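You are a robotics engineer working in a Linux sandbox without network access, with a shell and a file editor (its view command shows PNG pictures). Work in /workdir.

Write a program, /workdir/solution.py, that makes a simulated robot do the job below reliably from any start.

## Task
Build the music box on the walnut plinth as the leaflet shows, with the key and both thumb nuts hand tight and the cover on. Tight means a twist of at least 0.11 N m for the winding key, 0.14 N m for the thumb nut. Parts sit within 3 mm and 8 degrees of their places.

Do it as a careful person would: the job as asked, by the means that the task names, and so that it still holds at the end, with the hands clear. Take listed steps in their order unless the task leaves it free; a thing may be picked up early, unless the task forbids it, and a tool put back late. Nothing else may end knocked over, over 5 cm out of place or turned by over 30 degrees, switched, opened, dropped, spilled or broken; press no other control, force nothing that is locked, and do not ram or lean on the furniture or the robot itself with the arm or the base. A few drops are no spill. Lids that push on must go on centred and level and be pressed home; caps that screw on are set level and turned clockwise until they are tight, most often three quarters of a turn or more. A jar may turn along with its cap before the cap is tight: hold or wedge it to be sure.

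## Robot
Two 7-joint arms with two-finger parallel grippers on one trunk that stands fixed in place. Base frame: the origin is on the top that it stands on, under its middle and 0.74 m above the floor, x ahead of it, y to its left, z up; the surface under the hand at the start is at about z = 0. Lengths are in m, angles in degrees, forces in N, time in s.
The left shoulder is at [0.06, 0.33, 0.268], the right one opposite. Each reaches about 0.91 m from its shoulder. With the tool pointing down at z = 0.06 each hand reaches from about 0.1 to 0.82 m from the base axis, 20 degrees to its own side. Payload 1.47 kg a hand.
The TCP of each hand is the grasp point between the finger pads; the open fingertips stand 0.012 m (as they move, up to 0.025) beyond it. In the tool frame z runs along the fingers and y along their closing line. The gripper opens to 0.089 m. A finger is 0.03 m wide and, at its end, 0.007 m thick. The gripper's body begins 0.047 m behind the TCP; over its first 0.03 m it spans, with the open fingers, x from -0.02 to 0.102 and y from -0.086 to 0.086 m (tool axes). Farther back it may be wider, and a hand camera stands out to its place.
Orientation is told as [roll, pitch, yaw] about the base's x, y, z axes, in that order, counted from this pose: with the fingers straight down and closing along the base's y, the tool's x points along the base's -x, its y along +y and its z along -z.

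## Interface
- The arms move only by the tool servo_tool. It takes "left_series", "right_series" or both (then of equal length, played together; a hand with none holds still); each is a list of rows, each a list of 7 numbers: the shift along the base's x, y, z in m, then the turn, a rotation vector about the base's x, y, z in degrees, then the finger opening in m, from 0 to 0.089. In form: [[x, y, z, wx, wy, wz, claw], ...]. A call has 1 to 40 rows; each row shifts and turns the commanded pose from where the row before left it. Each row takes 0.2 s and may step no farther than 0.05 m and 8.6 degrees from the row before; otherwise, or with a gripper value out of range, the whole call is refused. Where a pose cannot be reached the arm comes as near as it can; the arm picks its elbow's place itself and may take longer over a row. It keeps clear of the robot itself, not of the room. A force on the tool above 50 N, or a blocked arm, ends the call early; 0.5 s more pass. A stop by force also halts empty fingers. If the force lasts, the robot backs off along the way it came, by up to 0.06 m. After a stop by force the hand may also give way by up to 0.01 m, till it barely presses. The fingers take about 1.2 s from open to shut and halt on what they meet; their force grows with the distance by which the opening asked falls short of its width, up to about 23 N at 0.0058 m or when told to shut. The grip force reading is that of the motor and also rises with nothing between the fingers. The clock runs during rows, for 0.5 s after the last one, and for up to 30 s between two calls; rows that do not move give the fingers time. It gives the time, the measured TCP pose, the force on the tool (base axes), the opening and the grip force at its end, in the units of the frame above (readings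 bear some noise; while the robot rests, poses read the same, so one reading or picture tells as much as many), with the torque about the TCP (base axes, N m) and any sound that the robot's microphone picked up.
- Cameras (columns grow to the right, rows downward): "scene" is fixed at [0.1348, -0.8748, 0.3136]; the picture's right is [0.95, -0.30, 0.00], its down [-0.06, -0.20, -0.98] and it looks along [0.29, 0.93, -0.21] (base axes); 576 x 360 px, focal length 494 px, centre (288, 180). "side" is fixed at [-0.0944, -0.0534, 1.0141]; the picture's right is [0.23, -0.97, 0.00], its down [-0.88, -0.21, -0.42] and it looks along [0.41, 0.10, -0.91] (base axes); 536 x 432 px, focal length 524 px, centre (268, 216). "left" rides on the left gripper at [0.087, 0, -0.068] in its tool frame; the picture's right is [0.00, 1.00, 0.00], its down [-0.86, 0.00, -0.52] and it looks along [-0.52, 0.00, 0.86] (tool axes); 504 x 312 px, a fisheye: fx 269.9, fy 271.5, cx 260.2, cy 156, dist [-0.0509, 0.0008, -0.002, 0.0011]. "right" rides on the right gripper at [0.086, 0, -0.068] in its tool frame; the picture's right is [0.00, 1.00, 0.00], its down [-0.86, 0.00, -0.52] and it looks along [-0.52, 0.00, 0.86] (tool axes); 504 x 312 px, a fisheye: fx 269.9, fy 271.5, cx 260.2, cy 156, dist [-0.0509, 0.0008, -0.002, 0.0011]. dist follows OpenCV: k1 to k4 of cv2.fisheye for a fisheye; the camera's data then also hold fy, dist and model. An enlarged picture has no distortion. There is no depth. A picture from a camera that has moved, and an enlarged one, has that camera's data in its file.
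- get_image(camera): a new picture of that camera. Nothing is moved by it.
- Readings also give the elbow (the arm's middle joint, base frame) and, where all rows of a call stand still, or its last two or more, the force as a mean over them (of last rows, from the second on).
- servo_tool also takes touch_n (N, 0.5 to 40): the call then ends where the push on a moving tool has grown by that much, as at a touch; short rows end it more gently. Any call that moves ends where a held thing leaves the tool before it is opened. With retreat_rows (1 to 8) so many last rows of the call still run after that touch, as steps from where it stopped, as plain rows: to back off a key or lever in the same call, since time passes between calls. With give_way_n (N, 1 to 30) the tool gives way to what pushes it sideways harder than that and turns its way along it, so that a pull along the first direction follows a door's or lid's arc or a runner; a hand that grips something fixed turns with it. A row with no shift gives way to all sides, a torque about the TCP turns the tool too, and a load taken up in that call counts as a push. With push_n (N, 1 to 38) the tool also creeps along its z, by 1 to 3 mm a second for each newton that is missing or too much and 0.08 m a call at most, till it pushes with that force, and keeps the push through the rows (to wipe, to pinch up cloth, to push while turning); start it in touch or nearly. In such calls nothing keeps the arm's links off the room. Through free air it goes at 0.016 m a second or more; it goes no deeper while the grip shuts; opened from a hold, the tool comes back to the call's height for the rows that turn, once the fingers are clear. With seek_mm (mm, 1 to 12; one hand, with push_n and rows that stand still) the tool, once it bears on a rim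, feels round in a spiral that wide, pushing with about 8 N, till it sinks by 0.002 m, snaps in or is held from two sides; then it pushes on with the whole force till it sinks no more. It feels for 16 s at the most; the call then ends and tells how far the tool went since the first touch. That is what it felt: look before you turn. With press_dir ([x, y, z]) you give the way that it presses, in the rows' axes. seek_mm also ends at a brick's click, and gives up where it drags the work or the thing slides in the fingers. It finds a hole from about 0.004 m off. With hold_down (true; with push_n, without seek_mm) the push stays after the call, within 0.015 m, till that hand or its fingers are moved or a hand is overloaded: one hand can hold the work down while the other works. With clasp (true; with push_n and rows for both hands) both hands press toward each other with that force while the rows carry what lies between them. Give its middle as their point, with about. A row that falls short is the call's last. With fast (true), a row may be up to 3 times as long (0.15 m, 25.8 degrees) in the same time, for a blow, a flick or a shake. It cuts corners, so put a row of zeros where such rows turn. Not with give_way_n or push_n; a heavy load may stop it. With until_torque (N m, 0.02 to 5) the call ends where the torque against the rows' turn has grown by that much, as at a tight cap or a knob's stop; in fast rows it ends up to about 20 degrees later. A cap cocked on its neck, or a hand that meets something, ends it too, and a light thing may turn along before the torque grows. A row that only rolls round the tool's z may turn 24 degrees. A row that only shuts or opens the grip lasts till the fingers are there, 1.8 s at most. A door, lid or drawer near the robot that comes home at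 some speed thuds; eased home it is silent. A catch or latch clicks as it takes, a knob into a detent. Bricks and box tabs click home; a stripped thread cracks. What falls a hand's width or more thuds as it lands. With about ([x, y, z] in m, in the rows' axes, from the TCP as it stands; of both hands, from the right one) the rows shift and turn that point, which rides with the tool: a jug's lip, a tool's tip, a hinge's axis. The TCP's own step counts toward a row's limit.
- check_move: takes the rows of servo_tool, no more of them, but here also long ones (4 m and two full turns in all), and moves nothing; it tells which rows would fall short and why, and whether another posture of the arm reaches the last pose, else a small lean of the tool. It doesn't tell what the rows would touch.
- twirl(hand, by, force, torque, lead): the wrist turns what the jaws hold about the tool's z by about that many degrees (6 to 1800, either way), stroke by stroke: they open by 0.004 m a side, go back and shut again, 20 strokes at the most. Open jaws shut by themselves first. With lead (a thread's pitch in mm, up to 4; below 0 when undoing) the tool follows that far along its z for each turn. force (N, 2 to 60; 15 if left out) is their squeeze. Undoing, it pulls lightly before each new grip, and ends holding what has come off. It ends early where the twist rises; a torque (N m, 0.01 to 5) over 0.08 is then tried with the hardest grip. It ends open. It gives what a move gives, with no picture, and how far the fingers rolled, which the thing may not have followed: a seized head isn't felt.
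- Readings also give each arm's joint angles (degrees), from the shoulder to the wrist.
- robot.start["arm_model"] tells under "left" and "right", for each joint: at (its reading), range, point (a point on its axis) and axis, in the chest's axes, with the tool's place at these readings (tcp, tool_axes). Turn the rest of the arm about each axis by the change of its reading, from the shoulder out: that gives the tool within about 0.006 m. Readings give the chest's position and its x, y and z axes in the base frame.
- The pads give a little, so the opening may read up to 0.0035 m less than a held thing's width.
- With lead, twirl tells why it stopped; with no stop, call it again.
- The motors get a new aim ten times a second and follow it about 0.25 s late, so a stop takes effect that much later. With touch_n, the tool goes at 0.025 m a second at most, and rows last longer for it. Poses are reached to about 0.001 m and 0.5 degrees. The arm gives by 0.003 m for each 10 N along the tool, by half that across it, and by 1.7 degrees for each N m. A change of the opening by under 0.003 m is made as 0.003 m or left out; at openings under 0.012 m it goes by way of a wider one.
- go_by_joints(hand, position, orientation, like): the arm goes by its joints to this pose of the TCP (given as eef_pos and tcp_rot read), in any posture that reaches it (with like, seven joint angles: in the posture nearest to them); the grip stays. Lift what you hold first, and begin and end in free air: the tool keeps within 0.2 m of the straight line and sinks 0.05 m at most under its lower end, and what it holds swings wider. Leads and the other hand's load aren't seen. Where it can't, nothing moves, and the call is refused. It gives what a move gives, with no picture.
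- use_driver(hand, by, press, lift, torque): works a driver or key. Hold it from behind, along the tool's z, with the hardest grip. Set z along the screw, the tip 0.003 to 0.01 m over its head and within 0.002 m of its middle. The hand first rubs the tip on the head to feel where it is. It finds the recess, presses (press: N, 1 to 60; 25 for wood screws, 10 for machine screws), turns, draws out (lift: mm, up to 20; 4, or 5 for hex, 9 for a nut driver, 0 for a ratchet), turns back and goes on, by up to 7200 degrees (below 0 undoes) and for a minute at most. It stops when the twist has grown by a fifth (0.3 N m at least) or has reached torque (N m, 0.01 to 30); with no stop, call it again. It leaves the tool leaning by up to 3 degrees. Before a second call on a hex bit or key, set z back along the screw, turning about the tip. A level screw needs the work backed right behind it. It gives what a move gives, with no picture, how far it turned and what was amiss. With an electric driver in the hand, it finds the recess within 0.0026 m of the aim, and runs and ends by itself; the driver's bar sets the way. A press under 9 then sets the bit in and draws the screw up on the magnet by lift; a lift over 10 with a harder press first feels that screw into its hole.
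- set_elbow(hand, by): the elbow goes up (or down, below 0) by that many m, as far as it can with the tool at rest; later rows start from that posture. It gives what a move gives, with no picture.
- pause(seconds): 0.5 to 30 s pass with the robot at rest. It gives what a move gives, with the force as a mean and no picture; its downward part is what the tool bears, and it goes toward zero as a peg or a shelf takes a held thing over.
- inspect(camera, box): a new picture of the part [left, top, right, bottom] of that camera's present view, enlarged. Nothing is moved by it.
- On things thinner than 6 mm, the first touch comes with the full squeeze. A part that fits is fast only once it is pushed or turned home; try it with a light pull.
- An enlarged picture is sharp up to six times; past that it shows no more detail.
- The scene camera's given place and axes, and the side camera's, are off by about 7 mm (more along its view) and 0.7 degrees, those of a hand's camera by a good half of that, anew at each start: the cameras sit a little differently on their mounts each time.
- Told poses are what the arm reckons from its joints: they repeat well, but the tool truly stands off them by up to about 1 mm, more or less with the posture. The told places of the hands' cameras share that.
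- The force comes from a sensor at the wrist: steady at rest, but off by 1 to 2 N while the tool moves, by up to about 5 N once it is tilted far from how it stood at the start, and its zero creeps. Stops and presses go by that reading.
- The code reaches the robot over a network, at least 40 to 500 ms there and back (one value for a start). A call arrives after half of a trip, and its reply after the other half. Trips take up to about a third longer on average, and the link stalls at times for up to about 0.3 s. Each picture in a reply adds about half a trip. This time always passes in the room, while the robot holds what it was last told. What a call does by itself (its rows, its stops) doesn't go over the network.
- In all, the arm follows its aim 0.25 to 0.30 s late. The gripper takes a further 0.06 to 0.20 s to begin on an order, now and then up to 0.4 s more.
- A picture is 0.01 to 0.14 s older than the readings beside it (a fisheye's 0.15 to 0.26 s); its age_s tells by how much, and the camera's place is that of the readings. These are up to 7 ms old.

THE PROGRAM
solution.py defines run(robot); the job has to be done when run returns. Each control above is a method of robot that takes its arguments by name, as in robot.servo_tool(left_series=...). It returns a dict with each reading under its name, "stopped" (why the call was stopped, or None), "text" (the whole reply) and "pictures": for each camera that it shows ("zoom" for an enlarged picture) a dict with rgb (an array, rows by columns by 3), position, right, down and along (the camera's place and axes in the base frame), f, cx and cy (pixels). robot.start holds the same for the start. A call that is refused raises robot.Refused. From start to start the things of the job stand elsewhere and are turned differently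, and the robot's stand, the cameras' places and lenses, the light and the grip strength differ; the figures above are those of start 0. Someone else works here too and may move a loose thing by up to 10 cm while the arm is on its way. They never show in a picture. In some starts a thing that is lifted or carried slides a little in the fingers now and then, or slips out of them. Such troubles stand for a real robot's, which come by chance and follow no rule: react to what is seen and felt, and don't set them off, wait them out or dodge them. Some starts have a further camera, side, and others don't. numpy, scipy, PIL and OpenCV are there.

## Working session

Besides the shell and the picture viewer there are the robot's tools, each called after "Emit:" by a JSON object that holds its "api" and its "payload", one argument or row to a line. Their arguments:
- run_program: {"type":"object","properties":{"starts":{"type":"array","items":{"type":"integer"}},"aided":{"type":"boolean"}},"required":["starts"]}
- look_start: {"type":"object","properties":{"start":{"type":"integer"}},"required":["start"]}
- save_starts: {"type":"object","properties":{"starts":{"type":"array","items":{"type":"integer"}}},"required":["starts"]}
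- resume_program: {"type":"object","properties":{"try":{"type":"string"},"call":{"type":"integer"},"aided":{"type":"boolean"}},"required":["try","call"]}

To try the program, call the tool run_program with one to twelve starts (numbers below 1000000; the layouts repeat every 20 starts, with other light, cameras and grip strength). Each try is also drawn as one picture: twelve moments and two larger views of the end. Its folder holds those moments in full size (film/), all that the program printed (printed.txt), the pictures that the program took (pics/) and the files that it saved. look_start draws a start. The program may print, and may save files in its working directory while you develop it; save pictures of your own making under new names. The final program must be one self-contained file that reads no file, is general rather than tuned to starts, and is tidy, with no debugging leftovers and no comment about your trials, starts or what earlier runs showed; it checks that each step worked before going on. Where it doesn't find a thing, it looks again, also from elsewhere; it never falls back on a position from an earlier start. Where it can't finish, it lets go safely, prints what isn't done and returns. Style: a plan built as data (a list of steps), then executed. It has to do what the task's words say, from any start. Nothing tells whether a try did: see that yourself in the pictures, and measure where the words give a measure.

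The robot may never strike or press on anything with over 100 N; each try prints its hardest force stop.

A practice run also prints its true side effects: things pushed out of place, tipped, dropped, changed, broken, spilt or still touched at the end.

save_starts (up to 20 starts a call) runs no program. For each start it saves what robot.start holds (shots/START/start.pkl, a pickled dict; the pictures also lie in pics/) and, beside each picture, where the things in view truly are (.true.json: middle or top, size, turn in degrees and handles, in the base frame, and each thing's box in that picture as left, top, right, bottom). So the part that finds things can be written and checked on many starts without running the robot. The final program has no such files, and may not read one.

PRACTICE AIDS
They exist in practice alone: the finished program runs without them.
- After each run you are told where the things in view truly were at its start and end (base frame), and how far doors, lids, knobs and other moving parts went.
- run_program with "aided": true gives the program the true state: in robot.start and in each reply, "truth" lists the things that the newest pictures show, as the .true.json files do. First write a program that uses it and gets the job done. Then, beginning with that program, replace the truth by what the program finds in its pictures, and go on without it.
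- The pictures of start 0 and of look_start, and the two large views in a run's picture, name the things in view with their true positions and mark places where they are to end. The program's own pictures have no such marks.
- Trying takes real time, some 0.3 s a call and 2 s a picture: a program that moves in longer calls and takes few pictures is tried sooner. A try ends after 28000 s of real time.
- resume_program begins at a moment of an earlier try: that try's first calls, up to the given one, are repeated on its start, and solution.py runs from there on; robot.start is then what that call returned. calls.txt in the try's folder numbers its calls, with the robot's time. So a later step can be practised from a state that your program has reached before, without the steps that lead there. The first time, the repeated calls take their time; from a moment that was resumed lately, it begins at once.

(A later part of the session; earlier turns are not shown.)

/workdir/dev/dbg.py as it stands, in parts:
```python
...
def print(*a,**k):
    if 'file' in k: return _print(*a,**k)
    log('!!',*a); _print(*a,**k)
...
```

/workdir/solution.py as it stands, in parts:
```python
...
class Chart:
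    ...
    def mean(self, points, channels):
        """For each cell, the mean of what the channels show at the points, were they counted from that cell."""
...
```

View /workdir/runs/047_start403/film.png

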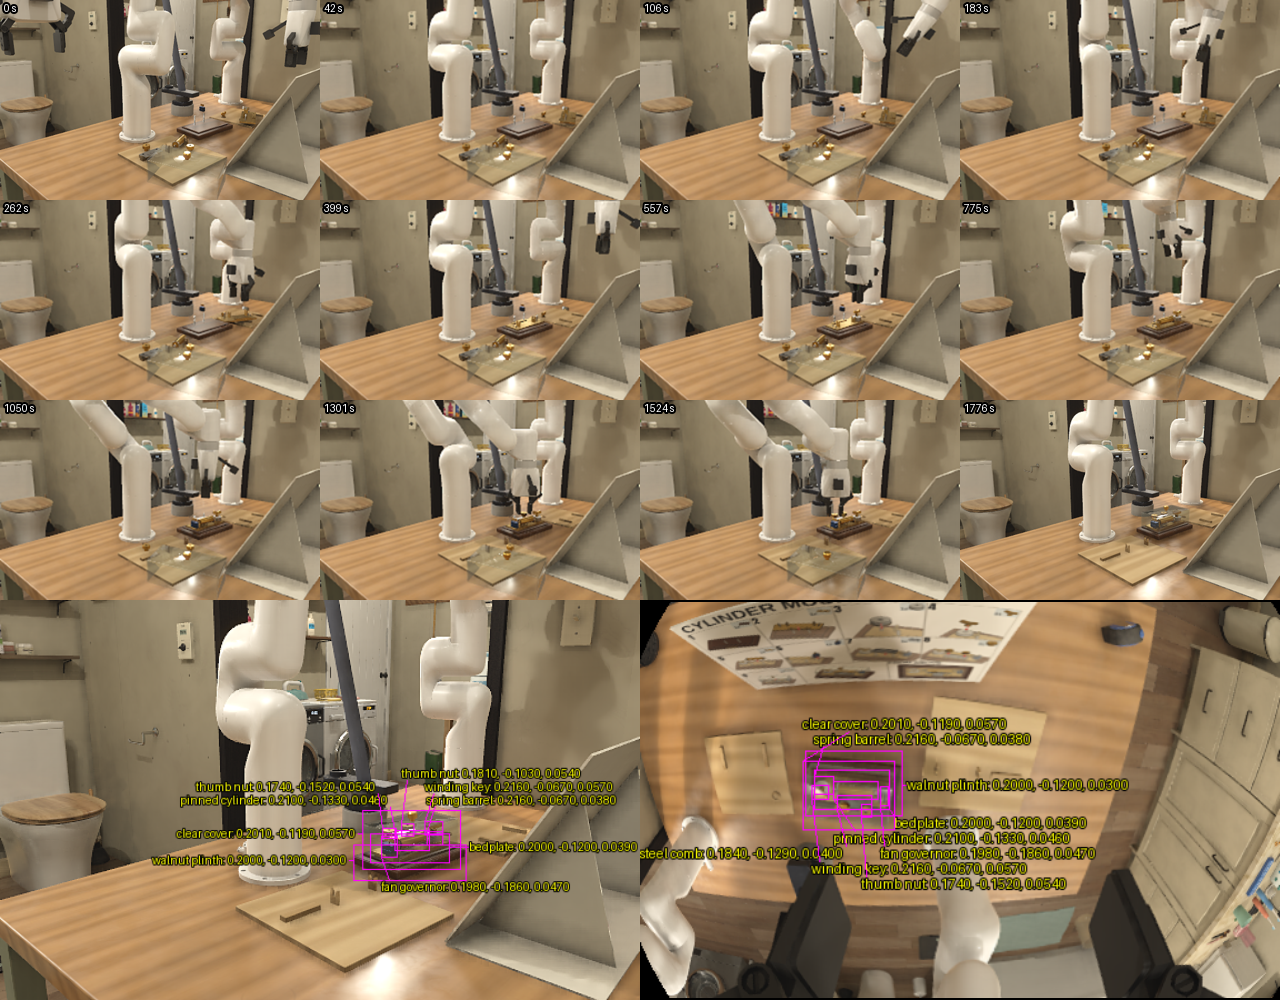

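```bash
cd /workdir; ls runs/047_start403 | head -20; tail -n 3 runs/047_start403/calls.txt | cut -c1-300; grep -c . runs/047_start403/calls.txt; grep twirl runs/047_start403/calls.txt | cut -c1-260 | tail -n 4; cat runs/047_start403/printed.txt
```

```text
calls.txt
film
film.png
pics
printed.txt
solution.py
795 1770.3 s pause
796 1770.5 s inspect
797 1775.6 s go_by_joints
797
715 1586.3 s twirl
717 1596.2 s twirl
719 1616.5 s twirl
721 1633.0 s twirl
While mounting the bedplate: the bedplate slipped out of the fingers.
While mounting the governor: the governor is not where it was.
The music box is built.
```

Emit:
{"api": "run_program", "payload": {
  "starts": [406,407,408,409,410,411],
  "aided": false
}}

```text
start 406: the program ran to its end; ended at 1633 s after 828 calls; force stops 0; side effects: none; picture: runs/048_start406/film.png
truly, at the start (base frame, m): walnut plinth middle [0.27, -0.11, 0.03], turned -87.0 degrees; bedplate middle [0.279, 0.125, 0.023], turned -11.0 degrees; spring barrel middle [0.226, 0.264, 0.008], turned 108.0 degrees; pinned cylinder middle [0.35, -0.323, 0.019], turned -122.0 degrees; fan governor middle [0.169, 0.233, 0.017], turned -86.0 degrees; steel comb middle [0.274, -0.428, 0.021], turned -90.0 degrees; clear cover middle [0.396, -0.462, 0.045], turned -14.0 degrees; winding key middle [0.182, 0.022, 0.012], turned 38.0 degrees; thumb nut middle [0.248, -0.28, 0.017], turned 102.0 degrees; thumb nut middle [0.21, -0.41, 0.017], turned -90.0 degrees; movement board middle [0.275, 0.12, 0.009], turned -90.0 degrees; music box leaflet middle [0.547, -0.14, 0.133], turned -93.0 degrees; cover board middle [0.295, -0.37, 0.016], turned -90.0 degrees; tape measure middle [0.6, -0.62, 0.033], turned -65.0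 degrees; pen pot middle [0.6, 0.38, 0.049], turned -70.0 degrees
truly, at the end (base frame, m): walnut plinth middle [0.27, -0.11, 0.03], turned -87.0 degrees; bedplate middle [0.27, -0.111, 0.039], turned -88.0 degrees; spring barrel middle [0.276, -0.056, 0.038], turned 59.0 degrees; pinned cylinder middle [0.283, -0.12, 0.046], turned -88.0 degrees; fan governor middle [0.281, -0.176, 0.047], turned 92.0 degrees; steel comb middle [0.257, -0.122, 0.04], turned -87.0 degrees; clear cover middle [0.271, -0.11, 0.057], turned -87.0 degrees; winding key middle [0.276, -0.056, 0.057], turned 156.0 degrees; thumb nut middle [0.251, -0.147, 0.054], turned 76.0 degrees; thumb nut middle [0.248, -0.097, 0.054], turned 74.0 degrees
The music box is built.

start 407: the program ran to its end; ended at 1603 s after 799 calls; force stops 0; side effects: none; picture: runs/048_start407/film.png
truly, at the start (base frame, m): walnut plinth middle [0.3, -0.07, 0.03], turned -90.0 degrees; bedplate middle [0.345, 0.174, 0.032], turned 100.0 degrees; spring barrel middle [0.222, 0.214, 0.016], turned -52.0 degrees; pinned cylinder middle [0.338, -0.186, 0.011], turned 178.0 degrees; fan governor middle [0.264, 0.289, 0.017], turned -117.0 degrees; steel comb middle [0.324, -0.378, 0.021], turned -90.0 degrees; clear cover middle [0.407, -0.32, 0.047], turned -90.0 degrees; winding key middle [0.331, 0.067, 0.013], turned 67.0 degrees; thumb nut middle [0.247, -0.229, 0.017], turned 90.0 degrees; thumb nut middle [0.26, -0.36, 0.017], turned -90.0 degrees; music box leaflet middle [0.595, 0.0, 0.133], turned -92.0 degrees; movement board middle [0.308, 0.16, 0.009], turned -86.0 degrees; cover board middle [0.345, -0.32, 0.016], turned -90.0 degrees
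truly, at the end (base frame, m): walnut plinth middle [0.3, -0.071, 0.03], turned -90.0 degrees; bedplate middle [0.3, -0.071, 0.039], turned -90.0 degrees; spring barrel middle [0.308, -0.017, 0.038], turned 54.0 degrees; pinned cylinder middle [0.312, -0.083, 0.046], turned -90.0 degrees; fan governor middle [0.307, -0.137, 0.047], turned 89.0 degrees; steel comb middle [0.286, -0.082, 0.04], turned -90.0 degrees; clear cover middle [0.3, -0.07, 0.057], turned 90.0 degrees; winding key middle [0.308, -0.017, 0.057], turned -115.0 degrees; thumb nut middle [0.279, -0.107, 0.054], turned 68.0 degrees; thumb nut middle [0.278, -0.057, 0.054], turned -63.0 degrees
The music box is built.

start 408: the program ran to its end; ended at 1801 s after 766 calls; force stops 0; side effects: none; picture: runs/048_start408/film.png
truly, at the start (base frame, m): walnut plinth middle [0.307, -0.017, 0.03], turned -88.0 degrees; bedplate middle [0.389, 0.21, 0.032], turned -70.0 degrees; spring barrel middle [0.194, 0.268, 0.008], turned -34.0 degrees; pinned cylinder middle [0.282, -0.166, 0.019], turned 135.0 degrees; fan governor middle [0.248, 0.281, 0.025], turned -88.0 degrees; steel comb middle [0.324, -0.328, 0.021], turned -90.0 degrees; clear cover middle [0.441, -0.338, 0.047], turned 171.0 degrees; winding key middle [0.274, 0.115, 0.011], turned 37.0 degrees; thumb nut middle [0.264, -0.24, 0.017], turned 83.0 degrees; thumb nut middle [0.26, -0.31, 0.017], turned -90.0 degrees; movement board middle [0.325, 0.22, 0.009], turned -90.0 degrees; cover board middle [0.345, -0.27, 0.016], turned -90.0 degrees; music box leaflet middle [0.601, 0.019, 0.133], turned -87.0 degrees
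truly, at the end (base frame, m): walnut plinth middle [0.307, -0.018, 0.03], turned -87.0 degrees; bedplate middle [0.307, -0.019, 0.039], turned -89.0 degrees; spring barrel middle [0.314, 0.036, 0.038], turned 42.0 degrees; pinned cylinder middle [0.32, -0.029, 0.046], turned -89.0 degrees; fan governor middle [0.317, -0.085, 0.047], turned 91.0 degrees; steel comb middle [0.293, -0.029, 0.04], turned -87.0 degrees; clear cover middle [0.307, -0.018, 0.057], turned 93.0 degrees; winding key middle [0.314, 0.035, 0.057], turned 62.0 degrees; thumb nut middle [0.287, -0.055, 0.054], turned 55.0 degrees; thumb nut middle [0.285, -0.005, 0.054], turned 9.0 degrees
The music box is built.

start 409: the program ran to its end; ended at 1484 s after 764 calls; force stops 0; side effects: none; picture: runs/048_start409/film.png
truly, at the start (base frame, m): walnut plinth middle [0.281, -0.051, 0.03], turned -112.0 degrees; bedplate middle [0.327, 0.153, 0.032], turned -77.0 degrees; spring barrel middle [0.174, 0.284, 0.013], turned 67.0 degrees; pinned cylinder middle [0.323, -0.247, 0.019], turned 41.0 degrees; fan governor middle [0.226, 0.177, 0.025], turned -86.0 degrees; steel comb middle [0.274, -0.378, 0.021], turned -90.0 degrees; clear cover middle [0.421, -0.395, 0.043], turned -101.0 degrees; winding key middle [0.189, 0.118, 0.013], turned 15.0 degrees; thumb nut middle [0.219, -0.316, 0.017], turned 14.0 degrees; thumb nut middle [0.21, -0.36, 0.017], turned -90.0 degrees; movement board middle [0.274, 0.18, 0.009], turned -86.0 degrees; music box leaflet middle [0.56, -0.07, 0.133], turned -90.0 degrees; cover board middle [0.295, -0.32, 0.016], turned -90.0 degrees
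truly, at the end (base frame, m): walnut plinth middle [0.28, -0.053, 0.03], turned -112.0 degrees; bedplate middle [0.28, -0.054, 0.039], turned -113.0 degrees; spring barrel middle [0.309, -0.007, 0.038], turned 161.0 degrees; pinned cylinder middle [0.287, -0.069, 0.046], turned -113.0 degrees; fan governor middle [0.262, -0.118, 0.047], turned 67.0 degrees; steel comb middle [0.263, -0.058, 0.04], turned -112.0 degrees; clear cover middle [0.281, -0.052, 0.057], turned -112.0 degrees; winding key middle [0.308, -0.007, 0.057], turned 42.0 degrees; thumb nut middle [0.247, -0.078, 0.054], turned -25.0 degrees; thumb nut middle [0.266, -0.032, 0.054], turned -82.0 degrees
The music box is built.

start 410: the program ran to its end; ended at 1591 s after 776 calls; force stops 0; side effects: none; picture: runs/048_start410/film.png
truly, at the start (base frame, m): walnut plinth middle [0.279, -0.102, 0.03], turned -84.0 degrees; bedplate middle [0.358, 0.103, 0.03], turned -61.0 degrees; spring barrel middle [0.134, 0.18, 0.008], turned 37.0 degrees; pinned cylinder middle [0.273, -0.325, 0.024], turned -90.0 degrees; fan governor middle [0.231, 0.245, 0.017], turned 55.0 degrees; steel comb middle [0.274, -0.428, 0.021], turned -90.0 degrees; clear cover middle [0.408, -0.444, 0.045], turned 126.0 degrees; winding key middle [0.264, 0.078, 0.013], turned -88.0 degrees; thumb nut middle [0.246, -0.233, 0.009], turned 154.0 degrees; thumb nut middle [0.21, -0.41, 0.017], turned -90.0 degrees; music box leaflet middle [0.556, -0.068, 0.133], turned -88.0 degrees; cover board middle [0.295, -0.37, 0.016], turned -90.0 degrees; movement board middle [0.275, 0.12, 0.009], turned -90.0 degrees; tape measure middle [0.6, -0.62, 0.033], turned -65.0 degrees
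truly, at the end (base frame, m): walnut plinth middle [0.279, -0.102, 0.03], turned -84.0 degrees; bedplate middle [0.279, -0.101, 0.039], turned -85.0 degrees; spring barrel middle [0.282, -0.047, 0.038], turned 0.0 degrees; pinned cylinder middle [0.292, -0.111, 0.046], turned -85.0 degrees; fan governor middle [0.293, -0.166, 0.047], turned -84.0 degrees; steel comb middle [0.265, -0.114, 0.04], turned -84.0 degrees; clear cover middle [0.279, -0.101, 0.057], turned -84.0 degrees; winding key middle [0.283, -0.047, 0.057], turned -63.0 degrees; thumb nut middle [0.262, -0.14, 0.054], turned -98.0 degrees; thumb nut middle [0.256, -0.09, 0.054], turned 77.0 degrees
The music box is built.

start 411: the program ran to its end; ended at 1595 s after 754 calls; force stops 0; side effects: none; picture: runs/048_start411/film.png
truly, at the start (base frame, m): walnut plinth middle [0.25, -0.12, 0.03], turned -90.0 degrees; bedplate middle [0.186, 0.045, 0.024], turned -157.0 degrees; spring barrel middle [0.136, 0.167, 0.008], turned -149.0 degrees; pinned cylinder middle [0.189, -0.269, 0.019], turned -22.0 degrees; fan governor middle [0.242, 0.206, 0.025], turned -77.0 degrees; steel comb middle [0.259, -0.435, 0.021], turned -94.0 degrees; clear cover middle [0.366, -0.468, 0.046], turned 100.0 degrees; winding key middle [0.333, -0.018, 0.005], turned 113.0 degrees; thumb nut middle [0.324, -0.312, 0.017], turned 150.0 degrees; thumb nut middle [0.213, -0.413, 0.017], turned 100.0 degrees; music box leaflet middle [0.542, -0.144, 0.133], turned -90.0 degrees; tape measure middle [0.6, -0.62, 0.033], turned -65.0 degrees; cover board middle [0.284, -0.378, 0.016], turned -94.0 degrees; movement board middle [0.275, 0.12, 0.009], turned -90.0 degrees; pen pot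 middle [0.6, 0.38, 0.049], turned -70.0 degrees
truly, at the end (base frame, m): walnut plinth middle [0.249, -0.12, 0.03], turned -90.0 degrees; bedplate middle [0.249, -0.12, 0.039], turned -91.0 degrees; spring barrel middle [0.258, -0.066, 0.038], turned 175.0 degrees; pinned cylinder middle [0.261, -0.131, 0.046], turned -91.0 degrees; fan governor middle [0.255, -0.186, 0.047], turned 92.0 degrees; steel comb middle [0.235, -0.132, 0.04], turned -90.0 degrees; clear cover middle [0.249, -0.119, 0.057], turned 90.0 degrees; winding key middle [0.258, -0.066, 0.057], turned 106.0 degrees; thumb nut middle [0.228, -0.156, 0.054], turned 159.0 degrees; thumb nut middle [0.228, -0.106, 0.054], turned -108.0 degrees
The music box is built.
```

Emit:
{"api": "run_program", "payload": {
  "starts": [412,413,414,415],
  "aided": false
}}

```text
start 412: the program ran to its end; ended at 1652 s after 804 calls; force stops 0; side effects: none; picture: runs/049_start412/film.png
truly, at the start (base frame, m): walnut plinth middle [0.32, 0.016, 0.03], turned -92.0 degrees; bedplate middle [0.38, 0.251, 0.032], turned -126.0 degrees; spring barrel middle [0.153, 0.242, 0.008], turned -114.0 degrees; pinned cylinder middle [0.391, -0.132, 0.019], turned 29.0 degrees; fan governor middle [0.257, 0.335, 0.025], turned 89.0 degrees; steel comb middle [0.325, -0.272, 0.021], turned -90.0 degrees; clear cover middle [0.427, -0.3, 0.045], turned -97.0 degrees; winding key middle [0.243, 0.219, 0.013], turned -69.0 degrees; thumb nut middle [0.237, -0.204, 0.017], turned 101.0 degrees; thumb nut middle [0.261, -0.254, 0.017], turned -90.0 degrees; music box leaflet middle [0.593, 0.113, 0.133], turned -91.0 degrees; movement board middle [0.325, 0.27, 0.009], turned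 -90.0 degrees; cover board middle [0.346, -0.214, 0.016], turned -90.0 degrees
truly, at the end (base frame, m): walnut plinth middle [0.32, 0.016, 0.03], turned -92.0 degrees; bedplate middle [0.32, 0.015, 0.039], turned -94.0 degrees; spring barrel middle [0.332, 0.069, 0.038], turned 50.0 degrees; pinned cylinder middle [0.332, 0.004, 0.046], turned -93.0 degrees; fan governor middle [0.324, -0.051, 0.047], turned -94.0 degrees; steel comb middle [0.305, 0.006, 0.04], turned -92.0 degrees; clear cover middle [0.32, 0.016, 0.057], turned 88.0 degrees; winding key middle [0.331, 0.069, 0.057], turned 177.0 degrees; thumb nut middle [0.299, 0.031, 0.054], turned -97.0 degrees; thumb nut middle [0.298, -0.019, 0.054], turned 34.0 degrees
While mounting the cylinder: the cylinder slipped out of the fingers.
The music box is built.

start 413: the program ran to its end; ended at 1751 s after 802 calls; force stops 0; side effects: none; picture: runs/049_start413/film.png
truly, at the start (base frame, m): walnut plinth middle [0.316, 0.073, 0.03], turned -95.0 degrees; bedplate middle [0.403, 0.36, 0.028], turned 34.0 degrees; spring barrel middle [0.244, 0.388, 0.016], turned 52.0 degrees; pinned cylinder middle [0.359, -0.086, 0.019], turned -61.0 degrees; fan governor middle [0.189, 0.338, 0.017], turned 103.0 degrees; steel comb middle [0.335, -0.242, 0.021], turned -89.0 degrees; clear cover middle [0.476, -0.24, 0.046], turned -24.0 degrees; winding key middle [0.345, 0.262, 0.013], turned -47.0 degrees; thumb nut middle [0.254, -0.176, 0.017], turned -22.0 degrees; thumb nut middle [0.27, -0.226, 0.017], turned -89.0 degrees; cover board middle [0.354, -0.184, 0.016], turned -89.0 degrees; music box leaflet middle [0.613, 0.093, 0.133], turned -91.0 degrees; movement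 board middle [0.331, 0.329, 0.009], turned -83.0 degrees; pen pot middle [0.65, 0.58, 0.049], turned -70.0 degrees
truly, at the end (base frame, m): walnut plinth middle [0.315, 0.073, 0.03], turned -95.0 degrees; bedplate middle [0.315, 0.073, 0.039], turned -96.0 degrees; spring barrel middle [0.329, 0.126, 0.038], turned -73.0 degrees; pinned cylinder middle [0.326, 0.062, 0.046], turned -96.0 degrees; fan governor middle [0.316, 0.007, 0.047], turned -95.0 degrees; steel comb middle [0.3, 0.064, 0.04], turned -96.0 degrees; clear cover middle [0.316, 0.074, 0.057], turned -95.0 degrees; winding key middle [0.329, 0.126, 0.057], turned 86.0 degrees; thumb nut middle [0.291, 0.039, 0.054], turned -104.0 degrees; thumb nut middle [0.296, 0.089, 0.054], turned -141.0 degrees
While mounting the winding key: the winding key is not where it was.
While mounting the governor: the governor has to be taken from another place.
The music box is built.

start 414: the program ran to its end; ended at 1669 s after 814 calls; force stops 0; side effects: none; picture: runs/049_start414/film.png
truly, at the start (base frame, m): walnut plinth middle [0.31, -0.016, 0.03], turned -88.0 degrees; bedplate middle [0.375, 0.242, 0.03], turned 97.0 degrees; spring barrel middle [0.197, 0.34, 0.008], turned 36.0 degrees; pinned cylinder middle [0.323, -0.23, 0.024], turned -90.0 degrees; fan governor middle [0.294, 0.242, 0.025], turned 149.0 degrees; steel comb middle [0.324, -0.333, 0.021], turned -90.0 degrees; clear cover middle [0.475, -0.348, 0.043], turned 75.0 degrees; winding key middle [0.404, 0.1, 0.005], turned -145.0 degrees; thumb nut middle [0.285, -0.193, 0.017], turned -68.0 degrees; thumb nut middle [0.26, -0.315, 0.017], turned -90.0 degrees; music box leaflet middle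 [0.589, -0.02, 0.133], turned -93.0 degrees; movement board middle [0.325, 0.22, 0.009], turned -90.0 degrees; cover board middle [0.345, -0.275, 0.016], turned -90.0 degrees
truly, at the end (base frame, m): walnut plinth middle [0.31, -0.015, 0.03], turned -88.0 degrees; bedplate middle [0.31, -0.015, 0.039], turned -90.0 degrees; spring barrel middle [0.318, 0.039, 0.038], turned 178.0 degrees; pinned cylinder middle [0.323, -0.025, 0.046], turned -89.0 degrees; fan governor middle [0.318, -0.081, 0.047], turned -86.0 degrees; steel comb middle [0.297, -0.027, 0.04], turned -89.0 degrees; clear cover middle [0.311, -0.016, 0.057], turned 92.0 degrees; winding key middle [0.318, 0.039, 0.057], turned 84.0 degrees; thumb nut middle [0.29, -0.052, 0.054], turned -86.0 degrees; thumb nut middle [0.289, -0.002, 0.054], turned -105.0 degrees
While mounting the bedplate: the bedplate slipped out of the fingers.
While mounting the second thumb nut: the second thumb nut is not where it was.
The music box is built.

start 415: the program ran to its end; ended at 1401 s after 756 calls; force stops 0; side effects: none; picture: runs/049_start415/film.png
truly, at the start (base frame, m): walnut plinth middle [0.3, -0.02, 0.03], turned -90.0 degrees; bedplate middle [0.373, 0.22, 0.032], turned -90.0 degrees; spring barrel middle [0.301, 0.199, 0.016], turned -13.0 degrees; pinned cylinder middle [0.322, -0.24, 0.024], turned -87.0 degrees; fan governor middle [0.163, 0.196, 0.017], turned -13.0 degrees; steel comb middle [0.329, -0.343, 0.021], turned -87.0 degrees; clear cover middle [0.409, -0.28, 0.047], turned -87.0 degrees; winding key middle [0.39, 0.093, 0.005], turned -15.0 degrees; thumb nut middle [0.353, -0.147, 0.009], turned 67.0 degrees; thumb nut middle [0.264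, -0.329, 0.017], turned -87.0 degrees; movement board middle [0.325, 0.22, 0.009], turned -90.0 degrees; cover board middle [0.347, -0.284, 0.016], turned -87.0 degrees; music box leaflet middle [0.59, 0.0, 0.133], turned -88.0 degrees
truly, at the end (base frame, m): walnut plinth middle [0.299, -0.02, 0.03], turned -91.0 degrees; bedplate middle [0.299, -0.02, 0.039], turned -91.0 degrees; spring barrel middle [0.308, 0.033, 0.038], turned -87.0 degrees; pinned cylinder middle [0.311, -0.031, 0.046], turned -92.0 degrees; fan governor middle [0.305, -0.087, 0.047], turned -92.0 degrees; steel comb middle [0.285, -0.032, 0.04], turned -91.0 degrees; clear cover middle [0.299, -0.019, 0.057], turned 89.0 degrees; winding key middle [0.308, 0.034, 0.057], turned -91.0 degrees; thumb nut middle [0.277, -0.056, 0.054], turned 160.0 degrees; thumb nut middle [0.278, -0.006, 0.054], turned -112.0 degrees
The music box is built.
```

Emit:
{"api": "run_program", "payload": {
  "starts": [416,417,418,419],
  "aided": false
}}

```text
start 416: the program ran to its end; ended at 1624 s after 816 calls; force stops 0; side effects: none; picture: runs/050_start416/film.png
truly, at the start (base frame, m): walnut plinth middle [0.277, -0.009, 0.03], turned -102.0 degrees; bedplate middle [0.356, 0.252, 0.026], turned -145.0 degrees; spring barrel middle [0.108, 0.213, 0.008], turned 31.0 degrees; pinned cylinder middle [0.301, -0.129, 0.011], turned -161.0 degrees; fan governor middle [0.159, 0.332, 0.007], turned 2.0 degrees; steel comb middle [0.281, -0.347, 0.021], turned -91.0 degrees; clear cover middle [0.425, -0.362, 0.046], turned -31.0 degrees; winding key middle [0.23, 0.147, 0.013], turned -46.0 degrees; thumb nut middle [0.201, -0.145, 0.009], turned 79.0 degrees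; thumb nut middle [0.217, -0.327, 0.017], turned -91.0 degrees; music box leaflet middle [0.566, 0.03, 0.133], turned -90.0 degrees; movement board middle [0.285, 0.241, 0.009], turned -86.0 degrees; pen pot middle [0.6, 0.48, 0.049], turned -70.0 degrees; cover board middle [0.303, -0.289, 0.016], turned -91.0 degrees
truly, at the end (base frame, m): walnut plinth middle [0.276, -0.009, 0.03], turned -101.0 degrees; bedplate middle [0.276, -0.009, 0.039], turned -102.0 degrees; spring barrel middle [0.296, 0.042, 0.038], turned -24.0 degrees; pinned cylinder middle [0.286, -0.022, 0.046], turned -102.0 degrees; fan governor middle [0.27, -0.075, 0.047], turned 78.0 degrees; steel comb middle [0.26, -0.017, 0.04], turned -102.0 degrees; clear cover middle [0.276, -0.008, 0.057], turned 79.0 degrees; winding key middle [0.295, 0.042, 0.057], turned 85.0 degrees; thumb nut middle [0.258, 0.009, 0.054], turned 150.0 degrees; thumb nut middle [0.248, -0.04, 0.054], turned -152.0 degrees
While mounting the governor: the governor has to be taken from another place.
The music box is built.

start 417: the program ran to its end; ended at 1557 s after 764 calls; force stops 0; side effects: none; picture: runs/050_start417/film.png
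truly, at the start (base frame, m): walnut plinth middle [0.327, -0.004, 0.03], turned -87.0 degrees; bedplate middle [0.382, 0.263, 0.032], turned -19.0 degrees; spring barrel middle [0.224, 0.351, 0.008], turned 85.0 degrees; pinned cylinder middle [0.25, -0.241, 0.019], turned 0.0 degrees; fan governor middle [0.19, 0.235, 0.017], turned 152.0 degrees; steel comb middle [0.328, -0.344, 0.021], turned -91.0 degrees; clear cover middle [0.412, -0.288, 0.047], turned -91.0 degrees; winding key middle [0.229, 0.154, 0.012], turned -119.0 degrees; thumb nut middle [0.286, -0.146, 0.009], turned 141.0 degrees; thumb nut middle [0.265, -0.325, 0.017], turned -91.0 degrees; cover board middle [0.35, -0.287, 0.016], turned -91.0 degrees; movement board middle [0.325, 0.22, 0.009], turned -90.0 degrees; music box leaflet middle [0.605, 0.033, 0.133], turned -89.0 degrees
truly, at the end (base frame, m): walnut plinth middle [0.327, -0.005, 0.03], turned -87.0 degrees; bedplate middle [0.327, -0.005, 0.039], turned -88.0 degrees; spring barrel middle [0.334, 0.049, 0.038], turned -2.0 degrees; pinned cylinder middle [0.34, -0.015, 0.046], turned -89.0 degrees; fan governor middle [0.337, -0.071, 0.047], turned 92.0 degrees; steel comb middle [0.313, -0.017, 0.04], turned -87.0 degrees; clear cover middle [0.328, -0.004, 0.057], turned 93.0 degrees; winding key middle [0.334, 0.049, 0.057], turned -129.0 degrees; thumb nut middle [0.308, -0.042, 0.054], turned -55.0 degrees; thumb nut middle [0.305, 0.008, 0.054], turned -89.0 degrees
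The music box is built.

start 418: the program ran to its end; ended at 1455 s after 730 calls; force stops 0; side effects: none; picture: runs/050_start418/film.png
truly, at the start (base frame, m): walnut plinth middle [0.308, -0.098, 0.03], turned -91.0 degrees; bedplate middle [0.397, 0.105, 0.028], turned 35.0 degrees; spring barrel middle [0.185, 0.231, 0.008], turned -147.0 degrees; pinned cylinder middle [0.324, -0.315, 0.024], turned -89.0 degrees; fan governor middle [0.264, 0.252, 0.017], turned 135.0 degrees; steel comb middle [0.327, -0.418, 0.021], turned -89.0 degrees; clear cover middle [0.409, -0.358, 0.047], turned -89.0 degrees; winding key middle [0.277, 0.054, 0.019], turned -90.0 degrees; thumb nut middle [0.276, -0.308, 0.017], turned 0.0 degrees; thumb nut middle [0.263, -0.401, 0.017], turned -89.0 degrees; movement board middle [0.325, 0.12, 0.009], turned -90.0 degrees; cover board middle [0.347, -0.359, 0.016], turned -89.0 degrees; music box leaflet middle [0.604, -0.134, 0.133], turned -93.0 degrees
truly, at the end (base frame, m): walnut plinth middle [0.308, -0.099, 0.03], turned -91.0 degrees; bedplate middle [0.308, -0.099, 0.039], turned -92.0 degrees; spring barrel middle [0.318, -0.045, 0.038], turned 161.0 degrees; pinned cylinder middle [0.32, -0.11, 0.046], turned -92.0 degrees; fan governor middle [0.314, -0.165, 0.047], turned -89.0 degrees; steel comb middle [0.294, -0.11, 0.04], turned -91.0 degrees; clear cover middle [0.309, -0.098, 0.057], turned 90.0 degrees; winding key middle [0.318, -0.045, 0.057], turned -87.0 degrees; thumb nut middle [0.287, -0.134, 0.054], turned -30.0 degrees; thumb nut middle [0.287, -0.084, 0.054], turned 115.0 degrees
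The music box is built.

start 419: the program ran to its end; ended at 1586 s after 772 calls; force stops 0; side effects: none; picture: runs/050_start419/film.png
truly, at the start (base frame, m): walnut plinth middle [0.25, -0.12, 0.03], turned -90.0 degrees; bedplate middle [0.312, 0.128, 0.032], turned -90.0 degrees; spring barrel middle [0.245, 0.227, 0.016], turned 27.0 degrees; pinned cylinder middle [0.327, -0.245, 0.011], turned -174.0 degrees; fan governor middle [0.222, 0.086, 0.025], turned 25.0 degrees; steel comb middle [0.274, -0.428, 0.021], turned -90.0 degrees; clear cover middle [0.386, -0.416, 0.047], turned -179.0 degrees; winding key middle [0.32, 0.019, 0.008], turned 67.0 degrees; thumb nut middle [0.192, -0.253, 0.009], turned 46.0 degrees; thumb nut middle [0.21, -0.41, 0.017], turned -90.0 degrees; music box leaflet middle [0.546, -0.119, 0.133], turned -86.0 degrees; cover board middle [0.295, -0.37, 0.016], turned -90.0 degrees; tape measure middle [0.6, -0.62, 0.033], turned -65.0 degrees; movement board middle [0.264, 0.128, 0.009], turned -90.0 degrees
truly, at the end (base frame, m): walnut plinth middle [0.249, -0.12, 0.03], turned -90.0 degrees; bedplate middle [0.25, -0.121, 0.039], turned -91.0 degrees; spring barrel middle [0.259, -0.067, 0.038], turned 153.0 degrees; pinned cylinder middle [0.262, -0.132, 0.046], turned -91.0 degrees; fan governor middle [0.257, -0.186, 0.047], turned 90.0 degrees; steel comb middle [0.236, -0.131, 0.04], turned -90.0 degrees; clear cover middle [0.25, -0.121, 0.057], turned 90.0 degrees; winding key middle [0.259, -0.067, 0.057], turned 62.0 degrees; thumb nut middle [0.228, -0.156, 0.054], turned -54.0 degrees; thumb nut middle [0.228, -0.106, 0.054], turned 10.0 degrees
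While mounting the first thumb nut: the first thumb nut is not where it was.
The music box is built.
```

```bash
cd /workdir; cat > dev/x28.py <<'EOF'
import numpy as np
# plinth, bedplate, barrel, cylinder, governor, comb, cover, key, nut, nut: x y (mm) and yaw where it matters
D='''400 320 -14 -104|321 -14 -105|343 35|330 -28 -105|311 -80 -105|305 -21 -104|321 -14 -104|343 36|303 4|291 -44
401 327 -18 -85|327 -18 -86|332 36|340 -27 -87|339 -84 95|315 -30 -85|328 -17 95|332 36|305 -6|309 -55
402 257 -53 -88|257 -53 -89|264 1|270 -64 -89|267 -119 91|244 -64 -88|258 -54 92|264 1|238 -90|236 -40
403 200 -120 -98|200 -120 -99|216 -67|210 -133 -98|198 -186 81|184 -129 -98|201 -119 82|216 -67|174 -152|181 -103
404 327 -33 -93|327 -33 -94|339 20|339 -45 -94|331 -100 89|313 -44 -93|327 -33 87|339 20|304 -68|307 -19
405 302 -114 -109|302 -114 -110|328 -66|309 -128 -111|286 -179 70|285 -119 -109|302 -113 -109|328 -66|286 -93|270 -141
406 270 -110 -87|270 -111 -88|276 -56|283 -120 -88|281 -176 92|257 -122 -87|271 -110 -87|276 -56|251 -147|248 -97
407 300 -71 -90|300 -71 -90|308 -17|312 -83 -90|307 -137 89|286 -82 -90|300 -70 90|308 -17|279 -107|278 -57
408 307 -18 -87|307 -19 -89|314 36|320 -29 -89|317 -85 91|293 -29 -87|307 -18 93|314 35|287 -55|285 -5
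409 280 -53 -112|280 -54 -113|309 -7|287 -69 -113|262 -118 67|263 -58 -112|281 -52 -112|308 -7|247 -78|266 -32
410 279 -102 -84|279 -101 -85|282 -47|292 -111 -85|293 -166 -84|265 -114 -84|279 -101 -84|283 -47|262 -140|256 -90
411 249 -120 -90|249 -120 -91|258 -66|261 -131 -91|255 -186 92|235 -132 -90|249 -119 90|258 -66|228 -156|228 -106
412 320 16 -92|320 15 -94|332 69|332 4 -93|324 -51 -94|305 6 -92|320 16 88|331 69|299 31|298 -19
413 315 73 -95|315 73 -96|329 126|326 62 -96|316 7 -95|300 64 -96|316 74 -95|329 126|291 39|296 89
414 310 -15 -88|310 -15 -90|318 39|323 -25 -89|318 -81 -86|297 -27 -89|311 -16 92|318 39|290 -52|289 -2
415 299 -20 -91|299 -20 -91|308 33|311 -31 -92|305 -87 -92|285 -32 -91|299 -19 89|308 34|277 -56|278 -6
416 276 -9 -101|276 -9 -102|296 42|286 -22 -102|270 -75 78|260 -17 -102|276 -8 79|295 42|258 9|248 -40
417 327 -5 -87|327 -5 -88|334 49|340 -15 -89|337 -71 92|313 -17 -87|328 -4 93|334 49|308 -42|305 8
418 308 -99 -91|308 -99 -92|318 -45|320 -110 -92|314 -165 -89|294 -110 -91|309 -98 90|318 -45|287 -134|287 -84
419 249 -120 -90|250 -121 -91|259 -67|262 -132 -91|257 -186 90|236 -131 -90|250 -121 90|259 -67|228 -156|228 -106'''
names='bedplate barrel cylinder governor comb cover key nut nut'.split()
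seats=[[(0,0)],[(-54,8)],[(11,12)],[(66,8)],[(11,-14)],[(0,0)],[(-54,8)],[(-14,-21),(36,-21)],[(-14,-21),(36,-21)]]
E,A=[],[]
for line in D.split('\n'):
    p,*parts=[np.array(s.split(),float) for s in line[4:].split('|')]; a=np.radians(p[2]); R=np.array([[np.cos(a),-np.sin(a)],[np.sin(a),np.cos(a)]])
    E.append([min(np.linalg.norm((q[:2]-p[:2])@R-s) for s in S) for q,S in zip(parts,seats)])
    A.append([abs((q[2]-p[2]+per/2)%per-per/2) if len(q)>2 else 0 for q,n in zip(parts,names) for per in [180 if n in('governor','cover') else 360]])
E=np.array(E)
for n,e,m,a in zip(names,E.max(0),E.mean(0),np.max(A,0)): print(f'{n:9s} worst {e:.1f} mm, mean {m:.1f} mm, worst turn {a:.0f} deg')
print(400+np.argmax(E[:,3]), np.round(E[:,3],1))
EOF
python3 dev/x28.py; for d in runs/047_* runs/048_* runs/049_* runs/050_*; do cmp -s $d/solution.py solution.py || echo differs $d; done; grep -n -i -E "debug|DBG|truth|open\(|pickle|trial|start [0-9]" solution.py | head; grep -n '#' solution.py | grep -v -- '-----' | cut -c1-150
```

```text
bedplate  worst 1.4 mm, mean 0.4 mm, worst turn 2 deg
barrel    worst 2.6 mm, mean 1.4 mm, worst turn 0 deg
cylinder  worst 1.4 mm, mean 0.7 mm, worst turn 2 deg
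governor  worst 2.3 mm, mean 1.3 mm, worst turn 2 deg
comb      worst 1.3 mm, mean 0.8 mm, worst turn 1 deg
cover     worst 1.4 mm, mean 1.0 mm, worst turn 1 deg
key       worst 2.3 mm, mean 1.3 mm, worst turn 0 deg
nut       worst 1.2 mm, mean 0.4 mm, worst turn 0 deg
nut       worst 1.1 mm, mean 0.5 mm, worst turn 0 deg
414 [0.8 2.  0.4 0.9 0.9 2.1 0.7 1.  2.1 1.1 1.2 2.  1.9 1.3 2.3 1.2 1.3 1.5
 0.9 0. ]
25:# Poses: 4 x 4 matrices, lengths in m, angles in degrees
83:# Shapes: unions of convex solids, given in mm
249:# The parts of the music box and what stands round them (mm)
415:# Everything on the table, in the order in which it is searched for: large things first.
421:ARM_COLUMN = Shape([lathe([(58, 0), (58, 330)], 'robot')], spacing=5)    # what an arm's first link may hide
465:# Pictures, and fitting shapes to their edges
656:# Searching views from above for a kind of thing
659:# The range of each stuff's red-over-green and green-over-blue tones, counted from those of the grey fingers.
825:# Arm kinematics
828:# Rows of balls round the links of the upright left arm: link, from, to (from the shoulder), radius.
840:# Balls round the gripper, in the tool frame: middle and radius.
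925:# The bench and the two hands
929:OVERHEAD = 0.105    # nothing that lies about is this tall
933:# How far the room is taken to be free to each side; a wall may stand close on the left.
936:PARKED = np.array([85.0, 9, -80, 60, 0, 120, 0])    # high up, with the shoulder turned out of the other arm's way
1018:        self.failures, self.refusals = [], []    # poses that it did not get to, and moves that the arm refused
1072:    # Moves by rows
1112:    # Moves by joints
1280:    # Pictures
1297:# Looking at things
1300:SURE, FAINT = 0.4, 0.18    # scores of a match
1302:# The leans of the tool, the best first, with which its slanted camera looks straight down, aslant or from the side.
1305:# The points that the table is surveyed round: first its far side, where the tall leaflet stands, from high up.
1533:# Choosing grasps
1536:STAND_OFF = 0.09    # how far back each hand is before and after a part passes between them
1744:# Picking, placing and turning
1899:            # Less will do if the twist stops rising, since the plinth may be turning along.
1916:# The steps. An attempt at one ends with its check, and raises Trouble if that fails.
1944:            # Where two things were laid out, there is room to work round them.
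2133:# Carrying out the plan
```

View /workdir/runs/050_start419/film.png

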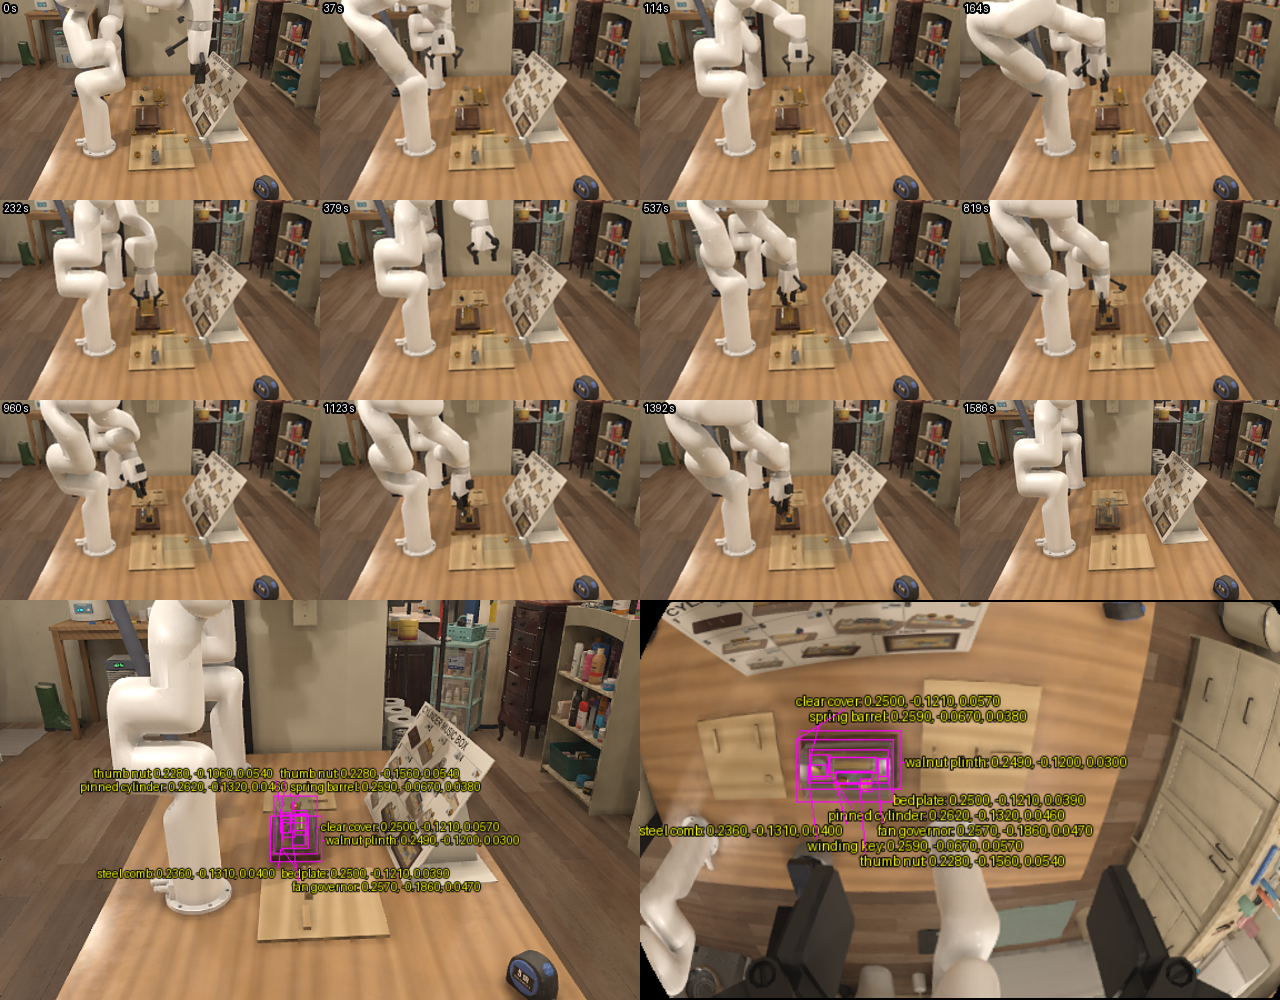

